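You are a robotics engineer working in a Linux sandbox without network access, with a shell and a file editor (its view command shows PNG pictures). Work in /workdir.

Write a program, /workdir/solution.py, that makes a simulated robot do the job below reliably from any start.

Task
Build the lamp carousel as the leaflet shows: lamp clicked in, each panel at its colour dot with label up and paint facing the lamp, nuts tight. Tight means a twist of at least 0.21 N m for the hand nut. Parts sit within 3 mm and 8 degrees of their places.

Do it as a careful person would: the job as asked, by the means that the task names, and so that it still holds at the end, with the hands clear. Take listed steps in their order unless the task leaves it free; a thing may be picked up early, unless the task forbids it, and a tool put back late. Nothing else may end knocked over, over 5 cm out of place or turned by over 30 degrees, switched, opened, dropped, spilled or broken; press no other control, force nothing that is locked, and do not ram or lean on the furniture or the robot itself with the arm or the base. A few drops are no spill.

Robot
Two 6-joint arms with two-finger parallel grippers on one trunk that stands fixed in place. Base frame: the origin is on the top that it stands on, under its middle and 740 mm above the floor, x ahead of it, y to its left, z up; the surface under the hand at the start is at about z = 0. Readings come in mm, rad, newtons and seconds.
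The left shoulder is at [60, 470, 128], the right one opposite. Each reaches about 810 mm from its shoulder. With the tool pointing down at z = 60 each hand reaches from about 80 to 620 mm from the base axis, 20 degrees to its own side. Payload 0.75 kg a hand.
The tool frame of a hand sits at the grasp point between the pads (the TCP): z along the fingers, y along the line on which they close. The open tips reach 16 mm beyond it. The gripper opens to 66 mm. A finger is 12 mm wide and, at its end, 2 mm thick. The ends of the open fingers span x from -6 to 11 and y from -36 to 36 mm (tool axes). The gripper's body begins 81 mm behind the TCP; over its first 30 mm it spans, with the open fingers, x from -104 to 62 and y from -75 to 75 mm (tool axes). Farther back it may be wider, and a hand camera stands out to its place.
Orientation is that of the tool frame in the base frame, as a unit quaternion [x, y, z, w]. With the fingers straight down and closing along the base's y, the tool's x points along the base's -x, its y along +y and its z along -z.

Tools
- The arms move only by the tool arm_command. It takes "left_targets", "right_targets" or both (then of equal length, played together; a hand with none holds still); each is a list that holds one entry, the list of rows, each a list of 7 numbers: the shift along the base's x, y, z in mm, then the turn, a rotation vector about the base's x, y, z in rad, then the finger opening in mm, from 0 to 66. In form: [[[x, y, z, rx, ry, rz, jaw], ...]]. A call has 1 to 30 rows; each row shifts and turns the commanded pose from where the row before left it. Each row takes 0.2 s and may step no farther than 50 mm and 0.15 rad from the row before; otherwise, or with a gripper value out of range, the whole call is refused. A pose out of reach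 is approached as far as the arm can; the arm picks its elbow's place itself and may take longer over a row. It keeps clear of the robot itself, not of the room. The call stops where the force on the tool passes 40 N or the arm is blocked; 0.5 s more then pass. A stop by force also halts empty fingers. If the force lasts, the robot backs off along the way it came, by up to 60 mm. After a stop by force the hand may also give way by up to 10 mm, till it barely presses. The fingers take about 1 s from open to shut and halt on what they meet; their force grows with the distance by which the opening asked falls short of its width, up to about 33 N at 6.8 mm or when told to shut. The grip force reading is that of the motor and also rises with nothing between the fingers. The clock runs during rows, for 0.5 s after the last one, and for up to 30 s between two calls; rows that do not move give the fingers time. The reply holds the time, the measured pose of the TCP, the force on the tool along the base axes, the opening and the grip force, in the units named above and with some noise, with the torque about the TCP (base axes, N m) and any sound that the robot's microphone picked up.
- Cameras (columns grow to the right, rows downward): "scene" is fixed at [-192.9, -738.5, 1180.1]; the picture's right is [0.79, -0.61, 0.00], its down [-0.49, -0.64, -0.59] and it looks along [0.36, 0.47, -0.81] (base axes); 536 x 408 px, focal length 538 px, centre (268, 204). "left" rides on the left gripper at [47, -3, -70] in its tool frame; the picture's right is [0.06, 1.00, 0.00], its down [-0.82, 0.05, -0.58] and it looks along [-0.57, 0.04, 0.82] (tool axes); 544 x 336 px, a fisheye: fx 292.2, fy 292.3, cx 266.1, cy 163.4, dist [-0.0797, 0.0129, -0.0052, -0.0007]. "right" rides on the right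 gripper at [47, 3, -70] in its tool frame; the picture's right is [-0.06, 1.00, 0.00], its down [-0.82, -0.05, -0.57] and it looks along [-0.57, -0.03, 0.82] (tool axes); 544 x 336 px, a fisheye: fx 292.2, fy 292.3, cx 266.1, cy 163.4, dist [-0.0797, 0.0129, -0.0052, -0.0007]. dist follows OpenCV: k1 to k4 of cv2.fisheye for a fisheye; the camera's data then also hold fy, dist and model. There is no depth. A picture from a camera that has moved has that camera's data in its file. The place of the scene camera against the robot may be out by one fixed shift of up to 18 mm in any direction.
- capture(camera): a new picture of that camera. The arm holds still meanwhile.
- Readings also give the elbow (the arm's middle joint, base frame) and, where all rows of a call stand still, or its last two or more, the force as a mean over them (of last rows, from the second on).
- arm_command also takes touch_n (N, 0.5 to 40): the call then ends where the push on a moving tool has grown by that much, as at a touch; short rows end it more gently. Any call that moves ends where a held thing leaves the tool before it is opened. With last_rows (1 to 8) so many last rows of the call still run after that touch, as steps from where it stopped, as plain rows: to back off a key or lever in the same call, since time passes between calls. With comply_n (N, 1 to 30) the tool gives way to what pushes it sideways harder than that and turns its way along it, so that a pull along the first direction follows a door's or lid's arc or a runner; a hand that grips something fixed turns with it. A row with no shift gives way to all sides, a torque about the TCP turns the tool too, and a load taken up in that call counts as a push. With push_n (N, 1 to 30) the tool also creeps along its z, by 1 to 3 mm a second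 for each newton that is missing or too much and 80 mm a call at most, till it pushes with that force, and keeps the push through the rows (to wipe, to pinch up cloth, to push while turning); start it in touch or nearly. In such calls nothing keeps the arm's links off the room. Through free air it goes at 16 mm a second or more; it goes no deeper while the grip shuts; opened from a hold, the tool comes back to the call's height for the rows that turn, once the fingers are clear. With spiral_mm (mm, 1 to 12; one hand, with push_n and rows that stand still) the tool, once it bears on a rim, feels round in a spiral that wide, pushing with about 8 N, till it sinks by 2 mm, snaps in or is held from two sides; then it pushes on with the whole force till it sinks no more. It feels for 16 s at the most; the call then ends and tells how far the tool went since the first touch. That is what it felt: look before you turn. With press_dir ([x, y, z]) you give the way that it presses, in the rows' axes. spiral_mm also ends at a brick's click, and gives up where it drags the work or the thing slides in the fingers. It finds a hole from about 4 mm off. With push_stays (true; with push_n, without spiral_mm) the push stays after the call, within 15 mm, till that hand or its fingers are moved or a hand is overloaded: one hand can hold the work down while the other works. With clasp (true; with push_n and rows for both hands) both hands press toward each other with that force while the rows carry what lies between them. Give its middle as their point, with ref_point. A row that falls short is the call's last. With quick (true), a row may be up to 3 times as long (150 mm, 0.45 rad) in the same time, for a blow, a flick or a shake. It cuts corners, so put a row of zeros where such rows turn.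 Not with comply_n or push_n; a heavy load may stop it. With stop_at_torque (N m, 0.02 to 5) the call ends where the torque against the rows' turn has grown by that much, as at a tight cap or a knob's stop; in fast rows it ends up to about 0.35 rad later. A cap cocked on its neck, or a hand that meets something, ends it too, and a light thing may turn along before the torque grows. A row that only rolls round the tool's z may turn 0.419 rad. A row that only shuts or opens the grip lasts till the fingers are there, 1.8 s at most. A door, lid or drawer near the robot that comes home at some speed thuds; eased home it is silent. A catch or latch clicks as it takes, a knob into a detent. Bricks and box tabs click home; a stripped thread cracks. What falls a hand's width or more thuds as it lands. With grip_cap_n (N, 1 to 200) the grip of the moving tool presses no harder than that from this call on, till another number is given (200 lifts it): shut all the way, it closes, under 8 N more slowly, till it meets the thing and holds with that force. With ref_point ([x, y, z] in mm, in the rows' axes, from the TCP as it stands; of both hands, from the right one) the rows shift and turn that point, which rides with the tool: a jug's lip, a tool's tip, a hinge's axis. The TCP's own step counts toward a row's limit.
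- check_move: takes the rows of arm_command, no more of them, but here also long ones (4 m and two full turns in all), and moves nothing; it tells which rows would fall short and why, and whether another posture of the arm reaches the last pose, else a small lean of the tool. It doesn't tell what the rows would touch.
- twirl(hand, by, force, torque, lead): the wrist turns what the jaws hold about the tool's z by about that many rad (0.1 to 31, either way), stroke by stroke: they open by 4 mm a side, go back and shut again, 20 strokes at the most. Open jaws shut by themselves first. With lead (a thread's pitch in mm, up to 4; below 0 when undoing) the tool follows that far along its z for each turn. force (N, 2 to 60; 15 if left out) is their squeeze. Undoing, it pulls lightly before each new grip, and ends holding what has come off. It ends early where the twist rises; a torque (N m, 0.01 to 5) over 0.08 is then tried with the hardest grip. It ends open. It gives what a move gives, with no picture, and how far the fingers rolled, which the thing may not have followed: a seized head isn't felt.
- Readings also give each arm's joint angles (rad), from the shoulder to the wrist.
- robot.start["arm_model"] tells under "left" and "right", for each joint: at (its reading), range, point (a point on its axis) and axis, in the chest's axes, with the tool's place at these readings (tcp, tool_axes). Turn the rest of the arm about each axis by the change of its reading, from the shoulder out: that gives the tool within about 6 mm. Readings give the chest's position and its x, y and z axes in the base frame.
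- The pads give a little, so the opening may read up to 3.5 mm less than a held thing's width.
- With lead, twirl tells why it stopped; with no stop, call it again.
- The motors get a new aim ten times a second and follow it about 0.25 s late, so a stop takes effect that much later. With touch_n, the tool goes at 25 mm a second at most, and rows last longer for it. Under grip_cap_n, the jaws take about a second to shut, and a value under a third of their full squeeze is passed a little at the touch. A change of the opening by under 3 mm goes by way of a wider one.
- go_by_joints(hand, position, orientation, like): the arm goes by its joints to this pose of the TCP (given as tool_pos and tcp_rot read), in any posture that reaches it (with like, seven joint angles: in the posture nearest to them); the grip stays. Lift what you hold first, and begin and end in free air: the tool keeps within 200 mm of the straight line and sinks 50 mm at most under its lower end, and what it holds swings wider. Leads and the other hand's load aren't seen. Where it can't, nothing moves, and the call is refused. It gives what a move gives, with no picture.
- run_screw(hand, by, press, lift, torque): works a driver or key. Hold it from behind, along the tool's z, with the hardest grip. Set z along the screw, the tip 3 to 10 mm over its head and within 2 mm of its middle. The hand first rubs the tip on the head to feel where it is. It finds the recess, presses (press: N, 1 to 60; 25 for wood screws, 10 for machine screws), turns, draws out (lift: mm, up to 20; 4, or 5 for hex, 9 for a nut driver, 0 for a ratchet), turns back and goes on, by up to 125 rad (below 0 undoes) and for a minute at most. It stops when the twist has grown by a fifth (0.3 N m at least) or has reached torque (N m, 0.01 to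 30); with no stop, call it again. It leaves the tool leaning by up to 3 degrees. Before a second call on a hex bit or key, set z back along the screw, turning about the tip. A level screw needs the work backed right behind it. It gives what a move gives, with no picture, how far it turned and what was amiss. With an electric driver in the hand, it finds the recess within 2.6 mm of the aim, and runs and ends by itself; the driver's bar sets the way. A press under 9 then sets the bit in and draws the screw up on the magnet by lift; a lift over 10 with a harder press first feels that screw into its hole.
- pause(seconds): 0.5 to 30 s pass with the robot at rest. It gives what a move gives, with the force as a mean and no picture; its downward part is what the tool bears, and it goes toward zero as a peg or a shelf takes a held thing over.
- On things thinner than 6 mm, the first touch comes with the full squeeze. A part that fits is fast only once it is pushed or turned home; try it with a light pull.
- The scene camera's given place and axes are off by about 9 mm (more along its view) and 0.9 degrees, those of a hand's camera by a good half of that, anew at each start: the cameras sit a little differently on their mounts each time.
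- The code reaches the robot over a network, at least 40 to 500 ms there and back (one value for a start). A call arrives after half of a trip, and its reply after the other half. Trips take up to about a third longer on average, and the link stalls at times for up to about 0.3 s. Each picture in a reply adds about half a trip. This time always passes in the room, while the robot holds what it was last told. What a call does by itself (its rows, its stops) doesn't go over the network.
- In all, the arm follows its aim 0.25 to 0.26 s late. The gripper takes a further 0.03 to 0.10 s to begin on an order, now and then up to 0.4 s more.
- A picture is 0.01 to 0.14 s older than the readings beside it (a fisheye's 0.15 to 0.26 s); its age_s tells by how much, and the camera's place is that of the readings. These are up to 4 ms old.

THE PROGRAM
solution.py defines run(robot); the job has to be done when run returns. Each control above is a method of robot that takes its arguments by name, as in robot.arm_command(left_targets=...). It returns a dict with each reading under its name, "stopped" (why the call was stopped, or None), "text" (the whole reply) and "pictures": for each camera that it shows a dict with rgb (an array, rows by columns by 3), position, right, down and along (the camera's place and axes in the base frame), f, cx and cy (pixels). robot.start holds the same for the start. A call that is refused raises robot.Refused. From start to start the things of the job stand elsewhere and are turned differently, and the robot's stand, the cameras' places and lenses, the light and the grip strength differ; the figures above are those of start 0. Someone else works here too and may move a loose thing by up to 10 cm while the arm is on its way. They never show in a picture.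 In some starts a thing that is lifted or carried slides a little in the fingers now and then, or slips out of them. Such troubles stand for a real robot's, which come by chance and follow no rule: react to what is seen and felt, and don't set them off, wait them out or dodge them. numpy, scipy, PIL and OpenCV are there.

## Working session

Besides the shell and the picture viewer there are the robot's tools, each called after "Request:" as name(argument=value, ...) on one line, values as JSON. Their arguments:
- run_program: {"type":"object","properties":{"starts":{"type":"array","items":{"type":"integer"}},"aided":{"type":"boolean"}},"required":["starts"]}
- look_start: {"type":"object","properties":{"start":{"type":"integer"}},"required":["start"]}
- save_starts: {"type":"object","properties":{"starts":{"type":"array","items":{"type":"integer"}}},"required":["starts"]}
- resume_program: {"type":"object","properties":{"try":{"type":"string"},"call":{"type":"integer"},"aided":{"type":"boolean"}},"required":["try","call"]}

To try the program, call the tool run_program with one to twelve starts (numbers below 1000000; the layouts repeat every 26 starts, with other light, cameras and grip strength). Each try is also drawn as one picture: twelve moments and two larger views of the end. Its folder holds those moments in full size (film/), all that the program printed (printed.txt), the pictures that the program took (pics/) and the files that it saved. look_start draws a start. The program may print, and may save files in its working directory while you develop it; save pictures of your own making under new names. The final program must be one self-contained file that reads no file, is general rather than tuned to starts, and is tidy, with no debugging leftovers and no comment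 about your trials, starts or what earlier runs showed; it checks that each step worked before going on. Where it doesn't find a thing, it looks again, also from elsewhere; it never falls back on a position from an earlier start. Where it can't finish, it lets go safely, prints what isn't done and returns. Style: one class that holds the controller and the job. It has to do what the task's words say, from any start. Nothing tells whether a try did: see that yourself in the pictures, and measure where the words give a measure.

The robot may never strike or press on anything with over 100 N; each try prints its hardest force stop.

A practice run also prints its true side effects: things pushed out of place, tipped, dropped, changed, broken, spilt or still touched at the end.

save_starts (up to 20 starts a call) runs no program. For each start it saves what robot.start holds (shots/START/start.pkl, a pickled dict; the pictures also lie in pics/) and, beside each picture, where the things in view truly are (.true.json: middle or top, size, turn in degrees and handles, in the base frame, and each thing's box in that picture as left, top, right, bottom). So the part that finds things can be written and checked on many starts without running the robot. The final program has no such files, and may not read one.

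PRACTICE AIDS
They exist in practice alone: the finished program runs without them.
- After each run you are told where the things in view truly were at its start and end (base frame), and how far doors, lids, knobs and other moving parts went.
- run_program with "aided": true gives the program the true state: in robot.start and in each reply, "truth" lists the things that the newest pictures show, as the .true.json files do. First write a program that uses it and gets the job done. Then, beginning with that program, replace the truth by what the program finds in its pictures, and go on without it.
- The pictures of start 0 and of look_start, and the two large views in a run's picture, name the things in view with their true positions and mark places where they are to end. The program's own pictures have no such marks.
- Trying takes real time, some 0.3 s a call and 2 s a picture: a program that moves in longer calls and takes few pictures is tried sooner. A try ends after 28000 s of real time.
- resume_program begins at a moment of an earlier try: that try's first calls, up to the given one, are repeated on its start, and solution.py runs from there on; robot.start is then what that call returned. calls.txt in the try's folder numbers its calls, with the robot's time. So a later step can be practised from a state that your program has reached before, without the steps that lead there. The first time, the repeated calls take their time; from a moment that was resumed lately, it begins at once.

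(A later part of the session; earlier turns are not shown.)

View /workdir/tmp/m.png

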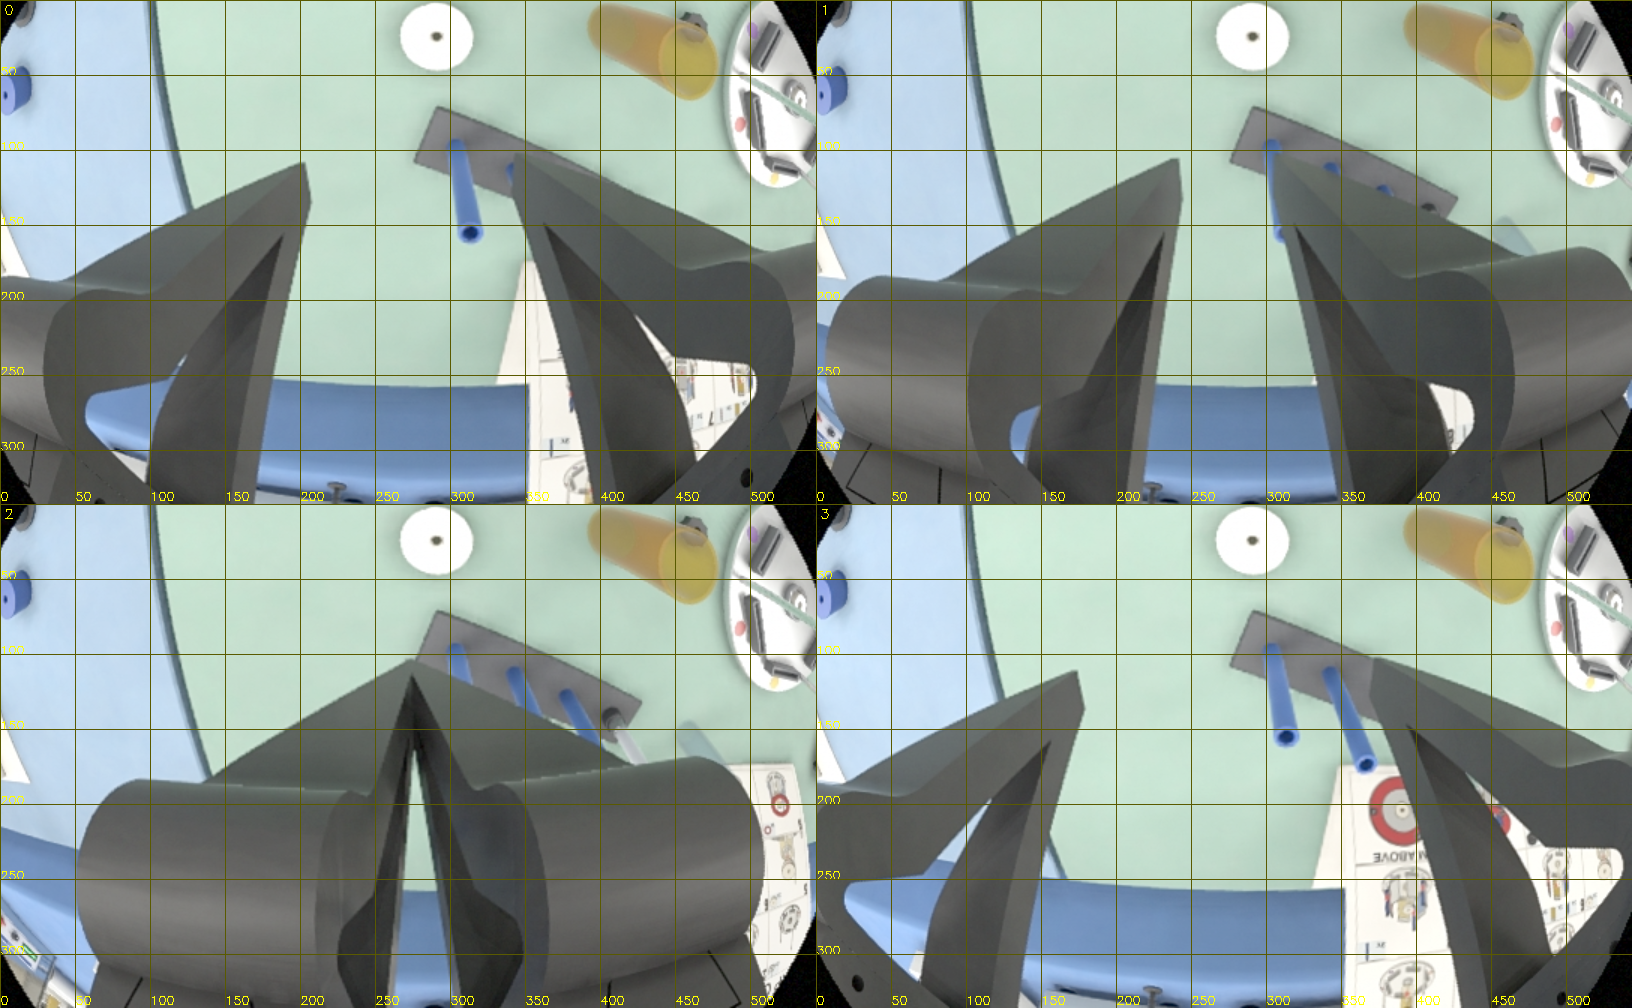

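```bash
mkdir -p /workdir/src && cd /workdir && df -h . | tail -1 && cat > src/a_geom.py <<'E'
"""Builds the lamp carousel with both arms, guided by the two hand cameras.

Every thing, each hand and each camera has a pose in one tree, and one Kalman filter holds the errors of all of them
together with the errors of the arms. Pictures correct the filter by matching the edges of known shapes. Lengths are
in mm, angles in rad, and a pose is a 4 x 4 matrix.
"""
from itertools import product
from types import SimpleNamespace as Record

import cv2
import numpy as np
from scipy.spatial.transform import Rotation

X, Y, Z = np.eye(3)
DEG = np.pi / 180


# ---------------------------------------------------------------- poses

def pose(rotation=np.eye(3), place=(0, 0, 0)):
    rotation, place = np.asarray(rotation), np.asarray(place)
    out = np.zeros(np.broadcast_shapes(rotation.shape[:-2], place.shape[:-1]) + (4, 4))
    out[..., :3, :3], out[..., :3, 3], out[..., 3, 3] = rotation, place, 1
    return out


def shift(*place):
    return pose(place=np.stack(np.broadcast_arrays(*place), -1))


def spin(axis, angle):
    out = np.zeros(np.shape(angle) + (4, 4)) + np.eye(4)
    i, j = (axis + 1) % 3, (axis + 2) % 3
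    out[..., i, i] = out[..., j, j] = np.cos(angle)
    out[..., j, i], out[..., i, j] = np.sin(angle), -np.sin(angle)
    return out


def inverse(frame):
    back = np.swapaxes(frame[..., :3, :3], -1, -2)
    return pose(back, -(back @ frame[..., :3, 3:])[..., 0])


def apply(frame, points):
    return np.asarray(points) @ np.swapaxes(frame[..., :3, :3], -1, -2) + (
        frame[..., None, :3, 3] if np.ndim(points) > 1 else frame[..., :3, 3])


def from_twist(twist):
    return pose(Rotation.from_rotvec(twist[3:]).as_matrix(), twist[:3])


def to_twist(frame):
    return np.r_[frame[:3, 3], Rotation.from_matrix(frame[:3, :3]).as_rotvec()]


def adjoint(frame):
    """Carries a twist from the axes of a frame to those of its parent."""
    turn = frame[:3, :3]
    return np.block([[turn, np.cross(frame[:3, 3], turn.T).T], [np.zeros((3, 3)), turn]])


def length(vectors):
    return np.linalg.norm(vectors, axis=-1)


def unit(vectors):
    return vectors / np.maximum(length(vectors), 1e-9)[..., None]


def heading(vector):
    return np.arctan2(vector[..., 1], vector[..., 0])


def wrapped(angle, period=2 * np.pi):
    return (angle + period / 2) % period - period / 2


def tilt(frame):
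    return np.arccos(np.clip(frame[2, 2], -1, 1))


def pointing(yaw, lean):
    """A tool that points down, leaning out towards yaw, with its camera on the side that it leans from."""
    return spin(2, yaw) @ spin(1, np.pi - lean)


# ---------------------------------------------------------------- the arms

SHOULDER = {"left": np.array([60, 470, 128.]), "right": np.array([60, -470, 128.])}
UPPER_ARM, FOREARM, WRIST_TO_TOOL = np.array([59.55, 0, 300]), np.array([0, 0, 300.]), 199.7
JOINT_AXES = (2, 1, 1, 2, 1, 2)
JOINT_LOW = np.array([-2.9, -1.75, 0.3, -2.95, 0.3, -2.95])
JOINT_HIGH = np.array([2.9, 1.17, 2.95, 2.95, 2.13, 2.95])
# The errors of an arm: its stand, joint zeros, backlash, two links, and a rest that changes with the posture.
STAND, ZEROS, LASH, LINK2, LINK3, DRIFT = (slice(a, b) for a, b in ((0, 6), (6, 12), (12, 18), (18, 21), (21, 24), (24, 30)))
ARM_SIGMA = np.repeat([3.2, 0.004, 0.005, 0.031, 0.0015, 0.003, 2.0, 1.0, 0.7, 0.003], 3)
MOUNT_SIGMA = (3, 3, 5.5, 0.006, 0.006, 0.006)
FRICTION = np.array([4.5, 10, 7, 3, 2.5, 3.5]) / 1000


def chain(side, joints, errors=np.zeros(30), way=0):
    """The frames of an arm: its stand, its six joints and its tool."""
    angles = joints + errors[ZEROS] + errors[LASH] * way
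    links = {2: UPPER_ARM + errors[LINK2], 3: FOREARM + errors[LINK3]}
    frames = [pose(place=SHOULDER[side]) @ from_twist(errors[STAND])]
    for k, axis in enumerate(JOINT_AXES):
        joint = spin(axis, angles[..., k])
        joint[..., :3, 3] = links.get(k, 0)
        frames.append(frames[-1] @ joint)
    return frames + [frames[-1] @ (shift(0, 0, WRIST_TO_TOOL) @ from_twist(errors[DRIFT]))]


def joint_twists(frames):
    return np.array([np.r_[np.cross(f[:3, 3], f[:3, a]), f[:3, a]] for f, a in zip(frames[1:], JOINT_AXES)]).T


def solve_joints(side, tool):
    """The joint angles for a tool pose, and how much farther the arm could stretch."""
    wrist = tool[..., :3, 3] - WRIST_TO_TOOL * tool[..., :3, 2] - SHOULDER[side]
    upper, fore, knee = length(UPPER_ARM), length(FOREARM), np.arctan2(UPPER_ARM[0], UPPER_ARM[2])
    span, swing = length(wrist), heading(wrist)
    bend = np.arccos(np.clip((span ** 2 - upper ** 2 - fore ** 2) / (2 * upper * fore), -1, 1))
    lift = np.arctan2(length(wrist[..., :2]), wrist[..., 2]) - np.arctan2(fore * np.sin(bend), upper + fore * np.cos(bend))
    rest = spin(1, -lift - bend) @ spin(2, -swing) @ tool
    joints = (swing, lift - knee, bend + knee, heading(rest[..., :3, 2]), np.arccos(np.clip(rest[..., 2, 2], -1, 1)),
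              np.arctan2(rest[..., 2, 1], -rest[..., 2, 0]))
    return np.stack(joints, -1), upper + fore - span


def droop(side, joints):
    """How far the command has to lead each joint against the arm's weight."""
    frames = chain(side, joints)
    out = np.zeros(np.shape(joints))
    for k, gain in ((1, 4.2e-5), (2, 2.6e-5)):
        out[..., k] = -gain * np.cross(Z, frames[6][..., :3, 3] + 60 * frames[6][..., :3, 2] - frames[k + 1][..., :3, 3])[..., None, :].__matmul__(frames[k + 1][..., :3, 1:2])[..., 0, 0]
    return out


# ---------------------------------------------------------------- solids

def box(x, y, z):
    """A box between the given limits along each axis."""
    limits = np.array([x, y, z], float)
    return Record(frame=pose(place=limits.mean(1)), half=abs(np.diff(limits)[:, 0]) / 2, round=False)


def drum(radius, bottom, top):
    return Record(frame=shift(0, 0, (bottom + top) / 2), half=np.array([radius, radius, (top - bottom) / 2]), round=True)


def placed(frame, solids):
    return [Record(frame=frame @ solid.frame, half=solid.half, round=solid.round) for solid in solids]


def distance_to(solid, points):
    near = abs((points - solid.frame[:3, 3]) @ solid.frame[:3, :3])
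    if solid.round:
        near[:, 0], near[:, 1] = np.hypot(near[:, 0], near[:, 1]), -1e3
    near -= solid.half
    return length(np.maximum(near, 0)) + np.minimum(near.max(1), 0)


def clearance(centres, radii, solids, enough=30):
    """For each set of balls, the least gap to the solids and to the table."""
    points = centres.reshape(-1, 3)
    reach = np.broadcast_to(radii, centres.shape[:-1]).ravel()
    gaps = np.minimum(points[:, 2] - reach, enough)
    low, high = (points - (reach + enough)[:, None]).T.copy(), (points + (reach + enough)[:, None]).T.copy()
    for solid in solids:
        middle, size = solid.frame[:3, 3], abs(solid.frame[:3, :3]) @ solid.half
        near = np.flatnonzero(low[2] < middle[2] + size[2])
        for k in (1, 0):
            near = near[(low[k, near] < middle[k] + size[k]) & (high[k, near] > middle[k] - size[k])]
        gaps[near] = np.minimum(gaps[near], distance_to(solid, points[near]) - reach[near])
    return gaps.reshape(centres.shape[:-1]).min(-1)


def hidden(eye, points, solids, grow=0.0):
    """Which of the points lie behind a solid, seen from the eye."""
    out = np.zeros(len(points), bool)
    end = 1 - (0.8 + 2 * max(grow, 0)) / length(points - eye)
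    for solid in solids:
        start, rays = (eye - solid.frame[:3, 3]) @ solid.frame[:3, :3], (points - eye) @ solid.frame[:3, :3] + 1e-9
        half = solid.half + grow
        enter, leave = np.sort([(-half - start) / rays, (half - start) / rays], 0)
        enter, leave = enter.max(1), leave.min(1)
        if solid.round:
            a, b = (rays[:, :2] ** 2).sum(1), rays[:, :2] @ start[:2]
            root = np.sqrt(np.maximum(b * b - a * (start[:2] @ start[:2] - half[0] ** 2), 0))
            enter, leave = np.maximum(enter, (-b - root) / a), np.minimum(leave, (-b + root) / a)
        out |= (enter < leave) & (leave > 0) & (enter < end)
    return out


def balls(solids, largest=18):
    """Rows of x, y, z and radius that fill the solids."""
    out = []
    for solid in solids:
        radius = min(solid.half.min(), solid.half[0] if solid.round and solid.half[0] < solid.half[2] else largest)
        room = solid.half - radius
        steps = [np.linspace(-r, r, 1 + int(np.ceil(2 * r / max(radius, 9)))) for r in room]
        points = np.array(list(product(*steps)))
        if solid.round:
            points[:, :2] *= np.minimum(1, room[0] / np.maximum(length(points[:, :2]), 1e-9))[:, None]
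        out.append(np.c_[apply(solid.frame, points), np.full(len(points), radius)])
    return np.vstack(out)


def hand_solids(opening):
    """The body of a gripper, in its tool frame."""
    wide = opening / 2 + 45
    return [box((-36, 34), (-wide, wide), (-84, -43)), box((-35, 35), (-80, 80), (-113, -79)),
            box((30, 66), (-22, 22), (-100, -60)), box((-117, -30), (-40, 40), (-157, -80)), drum(42, -245, -105)]


def finger_solids(opening):
    return [box((-2 - 0.37 * up, 8 + 0.25 * up), (side * opening / 2, side * (opening / 2 + 2 + 0.44 * up)), (16 - up, 31 - up))
            for side in (-1, 1) for up in (15, 30, 45, 60)]


def finger_balls(opening):
    """Points on the outside of the two wedge-shaped fingers."""
    out = []
    for side, up in product((-1, 1), (0, 5, 10, 16, 23, 31, 40, 50)):
        xs = np.linspace(-2 - 0.37 * up, 8 + 0.25 * up, 3 + up // 14)
        ys = np.linspace(0.1 * up, 2 + 0.44 * up, 2 + up // 20)
        out += [(x, side * (opening / 2 + y), 16 - up, 0) for x, y in product(xs, ys)]
    return np.array(out)
E
cat > src/b_vision.py <<'E'


# ---------------------------------------------------------------- edges in pictures

# A cue is a mix of red, green and blue that is higher on a thing than beside it. An edge names two, and either may show.
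MIXES = {"light": (1 / 3, 1 / 3, 1 / 3), "dark": (-1 / 3, -1 / 3, -1 / 3), "warm": (0.7, 0, -0.7), "blue": (-0.5, -0.5, 1),
         "red": (0.7, -0.7, 0), "not mat": (1, -2, 1), "tint": (-1.5, -0.5, 2), "vivid": (0, 0, 0), "dull": (0, 0, 0)}
CUES = list(MIXES)
EITHER = ("light", "dark")


def edge_points(points, along, outward, cue):
    """Rows of a point, the way of its edge, the way off the thing, and two cues."""
    cues = [CUES.index(name) for name in ((cue, cue) if isinstance(cue, str) else cue)]
    return np.hstack([np.broadcast_to(part, (len(points), np.shape(part)[-1])) for part in (points, along, outward, cues)])


def line(start, end, outward, cue, count, trim=0.06):
    start, way = np.array(start, float), np.subtract(end, start)
    return edge_points(start + np.linspace(trim, 1 - trim, count)[:, None] * way, unit(way), np.array(outward), cue)


def rim(radius, height, cue, count, centre=(0, 0)):
    """A level circle with the thing inside it, or with a negative radius the edge of a hole."""
    outward = spin(2, np.arange(count) * 2 * np.pi / count)[:, :3, 0]
    return edge_points(np.r_[centre, height] + radius * outward, np.cross(Z, outward), outward, cue)


def facing(edges, eye):
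    """Which of the edges have their outward side turned to the eye."""
    return ((eye - edges[:, :3]) * edges[:, 6:9]).sum(1) > 0


def flanks(eye, radius, bottom, top, cue, count):
    """The two sides of an upright cylinder's outline."""
    if length(eye[:2]) < 1.05 * radius:
        return np.zeros((0, 11))
    turn = np.arccos(radius / length(eye[:2]))
    ways = [spin(2, heading(eye) + side * turn)[:3, 0] for side in (-1, 1)]
    return np.vstack([line(radius * way + bottom * Z, radius * way + top * Z, way, cue, count) for way in ways])


def end_arc(eye, radius, height, up, cue, count):
    """The part of a cylinder's top (up = 1) or bottom (up = -1) rim that belongs to its outline."""
    edges = rim(radius, height, cue, count)
    edges = edges[facing(edges, eye) != (up * (eye[2] - height) > 0)]
    edges[:, 6:9] += up * Z
    return edges


def drum_outline(eye, radius, bottom, top, cue, around, along):
    return np.vstack([flanks(eye, radius, bottom, top, cue, along), end_arc(eye, radius, top, 1, cue, around),
                      end_arc(eye, radius, bottom, -1, cue, around)])


def box_outline(eye, solid, cue, spacing):
    local, axes, out = apply(inverse(solid.frame), eye), np.eye(3), []
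    for k, a, b in product(range(3), (-1, 1), (-1, 1)):
        i, j = (k + 1) % 3, (k + 2) % 3
        if (a * local[i] > solid.half[i]) != (b * local[j] > solid.half[j]):
            outward, along = a * axes[i] + b * axes[j], axes[k] * solid.half[k]
            middle, count = outward * solid.half, int(2 * solid.half[k] / spacing) + 2
            out.append(line(middle - along, middle + along, outward, cue, count, 0.6 / count))
    return moved(solid.frame, np.vstack(out + [np.zeros((0, 11))]))


def moved(frame, edges):
    turn = frame[:3, :3].T
    return np.hstack([apply(frame, edges[:, :3]), edges[:, 3:6] @ turn, edges[:, 6:9] @ turn, edges[:, 9:]])


def project(lens, points):
    """Pixels of points that are given in a fisheye camera's frame."""
    aside = np.maximum(length(points[..., :2]), 1e-9)
    angle = np.arctan2(aside, points[..., 2])
    scale = angle * np.polyval([*lens["dist"][::-1], 1], np.minimum(angle, 1.3) ** 2) / aside
    return points[..., :2] * scale[..., None] * (lens["f"], lens["fy"]) + (lens["cx"], lens["cy"])


def develop(picture):
    """A picture with the planes of all cues and their slopes at two degrees of blur."""
    rgb = cv2.GaussianBlur(picture["rgb"].astype(np.float32), (0, 0), 0.6)
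    planes = np.tensordot(np.array(list(MIXES.values()), np.float32), rgb, (1, 2))
    planes[CUES.index("vivid")] = np.ptp(rgb, axis=2)
    planes[CUES.index("dull")] = -np.ptp(rgb, axis=2)
    slopes = {}
    for blur in (2.2, 1.0):
        soft = [cv2.GaussianBlur(plane, (0, 0), blur) for plane in planes]
        slopes[blur] = np.array([cv2.Sobel(s, -1, 1, 0) + 1j * cv2.Sobel(s, -1, 0, 1) for s in soft], np.complex64) * (blur / 50)
    rows, columns = np.indices(rgb.shape[:2])
    free = np.hypot(columns - picture["cx"], rows - picture["cy"]) < 278
    free[:3] = free[-3:] = free[:, :3] = free[:, -3:] = False
    return Record(lens=picture, rgb=rgb, planes=planes, slopes=slopes, free=free)


def in_view(shot, pixels):
    height, width = shot.free.shape
    column, row = np.moveaxis(np.clip(np.round(pixels), 0, (width - 1, height - 1)).astype(int), -1, 0)
    return shot.free[row, column]


def edge_geometry(shot, edges, frame):
    """The pixels of edge points, their outward normals there, and how the pixels move with a twist of the thing."""
    points = apply(frame, edges[:, :3])
    pixels = project(shot.lens, points)
    slope = np.stack([(project(shot.lens, points + 0.05 * axis) - pixels) / 0.05 for axis in frame[:3, :3].T], -1)
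    along = unit((slope @ edges[:, 3:6, None])[..., 0])
    normals = along[:, ::-1] * (1, -1)
    normals *= np.where(((slope @ edges[:, 6:9, None])[..., 0] * normals).sum(1) < 0, -1, 1)[:, None]
    return pixels, normals, np.concatenate([slope, np.cross(edges[:, None, :3], slope)], 2)


def edge_offsets(shot, edges, pixels, normals, reach):
    """How far along its normal the best edge lies from each point, and how strong it is."""
    steps = np.arange(-reach - 1, reach + 1.1, 0.5)
    spots = pixels[:, None] + steps[:, None] * normals[:, None]
    height, width = shot.free.shape
    falls = []
    for cue in edges[:, 9:].T:
        profile = 0
        for aside in (-1, 0, 1):
            at = np.clip(spots + aside * normals[:, None, ::-1] * (1, -1), 0, (width - 1, height - 1))
            at[..., 1] += cue[:, None] * height
            profile += cv2.remap(shot.planes.reshape(-1, width), at.astype(np.float32), None, cv2.INTER_LINEAR) / 3
        falls.append(profile[:, :-2] - profile[:, 2:])
    fall, steps = np.maximum(*falls), steps[1:-1]
    peaks = (fall[:, 1:-1] >= fall[:, 2:]) & (fall[:, 1:-1] > fall[:, :-2])
    worth = peaks * np.sqrt(np.maximum(fall[:, 1:-1], 0)) * np.exp(-0.5 * (steps[1:-1] / reach) ** 2)
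    best, each = worth.argmax(1) + 1, np.arange(len(edges))
    before, peak, after = (fall[each, best + k] for k in (-1, 0, 1))
    offsets = steps[best] + np.clip(0.25 * (before - after) / np.minimum(before - 2 * peak + after, -1e-6), -0.5, 0.5)
    return offsets, np.clip((peak - 2.5) / 5, 0, 1) * (worth.max(1) > 0)


def rough_matches(shot, edges, frame, prior, rng):
    """A few likely twists of a thing, found by trying many that the prior allows."""
    edges = edges[np.unique(np.linspace(0, len(edges) - 1, 130).astype(int))]
    pixels, normals, slope = edge_geometry(shot, edges, frame)
    root = np.linalg.cholesky(prior)
    slope = (slope @ root).reshape(-1, 6)
    metric = slope.T @ slope / len(edges)
    spread = np.sqrt(np.trace(metric))
    if spread < 1:
        return [np.zeros(6)]
    height, width = shot.free.shape
    inward = -(normals[:, 0] - 1j * normals[:, 1])
    tries = rng.normal(size=(int(np.clip(25 * spread ** 2, 400, 5000)), 6)) * 1.3
    stages = ((2.2, 3.0), (2.2, 2.0), (2.2, 1.2), (1.0, 0.8), (1.0, 0.5), (1.0, 0))
    for blur, step in stages[0 if spread > 4 else 2:]:
        spots = pixels + (tries @ slope.T).reshape(len(tries), -1, 2)
        column, row = np.moveaxis(np.clip(spots + 0.5, 0, (width - 1, height - 1)).astype(int), -1, 0)
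        answer = np.maximum(*[(shot.slopes[blur][cue, row, column] * inward).real for cue in edges[:, 9:].T.astype(int)])
        score = 60 * (answer / (1 + abs(answer)) * shot.free[row, column]).mean(1) - 0.5 * (tries ** 2).sum(1)
        tries, kept = tries[np.argsort(-score)], []
        while len(tries) and len(kept) < (12 if step > 1 else 4):
            kept.append(tries[0])
            apart = tries - tries[0]
            tries = tries[(apart @ metric * apart).sum(1) > max(step, 1.3) ** 2]
        if step:
            jitter = np.linalg.cholesky(np.linalg.inv(metric / step ** 2 + 3 * np.eye(6)))
            tries = np.vstack([kept, np.repeat(kept, 600 // len(kept), 0) + rng.normal(size=(600 // len(kept) * len(kept), 6)) @ jitter.T * 0.7])
    return [root @ twist for twist in kept[:3]]


def fine_match(shot, edges, frame, prior, twist, reaches):
    """The twist that lays the edges best on the picture, what the picture says about it, and the share that fits."""
    belief = np.linalg.inv(prior)
    for reach in reaches:
        pixels, normals, slope = edge_geometry(shot, edges, frame @ from_twist(twist))
        offsets, strength = edge_offsets(shot, edges, pixels, normals, reach)
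        strength = strength * in_view(shot, pixels)
        slope, step = (normals[:, None] @ slope)[:, 0], np.zeros(6)
        for _ in range(3):
            miss = offsets - slope @ step
            weight = strength / (1 + (miss / (0.4 * reach)) ** 2) ** 2 / 0.35 ** 2 * min(1, 6 / np.sqrt(len(edges)))
            news = slope.T @ (slope * weight[:, None])
            step = np.linalg.solve(news + belief, slope.T @ (weight * offsets) - belief @ twist)
        twist = twist + step
    fits = strength * np.exp(-(miss / 1.1) ** 4)
    return Record(twist=twist, news=news, fits=fits, share=fits.mean(), surprise=twist @ belief @ twist)
E
cat > src/c_parts.py <<'E'


# ---------------------------------------------------------------- the parts
# A part's frame lies at the middle of its underside. The base's x points to the yellow dot, a panel's x out of its back.

PLATE, SOCKET_TOP, HOLDER_TOP, ROD_TOP = 12.0, 26.0, 28.0, 153.0
COLOURS = ("yellow", "blue", "orange", "green", "purple", "red")
SLOTS = {colour: spin(2, k * 60 * DEG) @ shift(78, 0, PLATE) for k, colour in enumerate(COLOURS)}
RODS = [spin(2, angle * DEG) @ shift(94, 0, 0) for angle in (30, 150, 270)]
HOLDER = box((-5.45, 5.45), (-28.9, 28.9), (0, HOLDER_TOP - PLATE))
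RACK_SLOTS = [shift(x, y, 8) for x, y in product((-38, 38), (62, 0, -62))]
RACK_PEGS = [shift(0, y, 6) for y in (78, 26, -26, -78)]
SOLIDS = {
    "base": [drum(107, 0, PLATE), drum(20, PLATE, 20), drum(11.75, PLATE, SOCKET_TOP),
             *(placed(slot, [HOLDER])[0] for slot in SLOTS.values()), *(placed(rod, [drum(4, PLATE, ROD_TOP)])[0] for rod in RODS)],
    "panel rack": [box((-55, 55), (-98, 98), (0, 8)), *(placed(slot, [HOLDER])[0] for slot in RACK_SLOTS)],
    "lamp rack": [box((-25, 25), (-102, 102), (0, 6)), *placed(RACK_PEGS[0], [drum(9, 0, 14)])],
    "lamp": [drum(3, 0, 126), drum(7, 14, 112)],
    "narrow tube": [drum(15, 0, 114)],
    "wide tube": [drum(23.5, 0, 114)],
    "lid": [drum(20, 0, 7), drum(25, 7, 17)],
    "panel": [box((-1.5, 1.5), (-25, 25), (0, 120))],
    "spacer": [drum(7, 0, 122)],
    "ring": [placed(spin(2, k * 30 * DEG), [box((66, 102), (-20, 20), (0, 6))])[0] for k in range(12)],
    "nut": [drum(14, 0, 16)],
}


def base_edges(eye):
    out = [rim(107, PLATE, "not mat", 72), rim(11.75, SOCKET_TOP, "light", 24), rim(-4.1, SOCKET_TOP - 1, "light", 12),
           end_arc(eye, 19.9, 20, 1, "dark", 30)]
    for slot in SLOTS.values():
        local = apply(inverse(slot), eye)
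        holder = box_outline(local, HOLDER, "dark", 5)
        edges = [holder[holder[:, 2] > 4], rim(8.25, 0, "vivid", 16, (18, 0))]
        for side in (-1, 1):
            if -side * local[0] > -0.3 * local[2] and abs(local[0]) < 0.9 * local[2]:
                edges.append(line((side * 2.6, -22, 13.9), (side * 2.6, 22, 13.9), side * X, "dark", 8))
        out.append(moved(slot, np.vstack(edges)))
    return np.vstack(out)


def panel_rack_edges(eye):
    return box_outline(eye, SOLIDS["panel rack"][0], "dark", 5)


def lamp_rack_edges(eye):
    return box_outline(eye, SOLIDS["lamp rack"][0], "dark", 5)


def lamp_edges(eye):
    return np.vstack([flanks(eye, 3, 113, 125, "warm", 6), end_arc(eye, 3, 126, 1, "warm", 10),
                      flanks(eye, 3, 1, 13, "warm", 6), end_arc(eye, 3, 0, -1, "warm", 10),
                      flanks(eye, 6, 31, 95, ("not mat", "light"), 20),
                      drum_outline(eye, 7, 96, 112, EITHER, 14, 5), drum_outline(eye, 7, 14, 30, EITHER, 14, 5)])


def narrow_tube_edges(eye):
    return drum_outline(eye, 15, 0, 114, "tint", 40, 26)


def wide_tube_edges(eye):
    return drum_outline(eye, 23.5, 0, 114, "warm", 48, 26)


def lid_edges(eye):
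    return np.vstack([rim(25, 17, "light", 60), rim(-5.2, 17, "light", 16)])


def panel_edges(eye):
    edges = box_outline(eye, SOLIDS["panel"][0], EITHER, 4)
    if eye[0] < -0.15 * length(eye - 60 * Z):
        edges[edges[:, 2] < 98, 9:] = CUES.index("vivid")
    return edges


def spacer_edges(eye):
    return drum_outline(eye, 7, 0, 122, "blue", 24, 28)


def ring_edges(eye):
    inner = rim(-66, 6, "red", 60)
    inner[facing(inner, eye), 2] = 0
    return np.vstack([drum_outline(eye, 104, 0, 6, "red", 90, 0), inner, *(rim(-5, 5, "red", 14, rod[:2, 3]) for rod in RODS)])


def nut_edges(eye):
    return drum_outline(eye, 13, 6, 16, "dark", 48, 0)


def finger_edges(opening):
    out = []
    for side in (-1, 1):
        back, front, far, side_low, side_high = np.array(
            [(-2, -0.08, 16), (7.8, -0.04, 16), (-20.6, 5.1, -35), (7.8, 1.9, 16), (18.9, 26.3, -40)]) * (1, side, 1) + side * opening / 2 * Y
        out += [line(back, far, -X, "dark", 24), line(back, front, Z, "dark", 8, 0.2), line(side_low, side_high, (1, 0.3 * side, 0.3), "dark", 20)]
    return np.vstack(out)


EDGES = {"base": base_edges, "panel rack": panel_rack_edges, "lamp rack": lamp_rack_edges, "lamp": lamp_edges,
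         "narrow tube": narrow_tube_edges, "wide tube": wide_tube_edges, "lid": lid_edges, "panel": panel_edges,
         "spacer": spacer_edges, "ring": ring_edges, "nut": nut_edges}
ROBOT_SOLIDS = [drum(55, 0, 60), drum(38, 0, 120), *placed(shift(0, 0, 100) @ spin(1, -18 * DEG), [drum(30, 0, 700)]),
                *(solid for place in SHOULDER.values() for solid in placed(shift(*place[:2], 0), [drum(112, 0, 22), drum(76, 0, 190)]))]
E
```

```text
/dev/vda        252G  1.7G   80G   3% /
```

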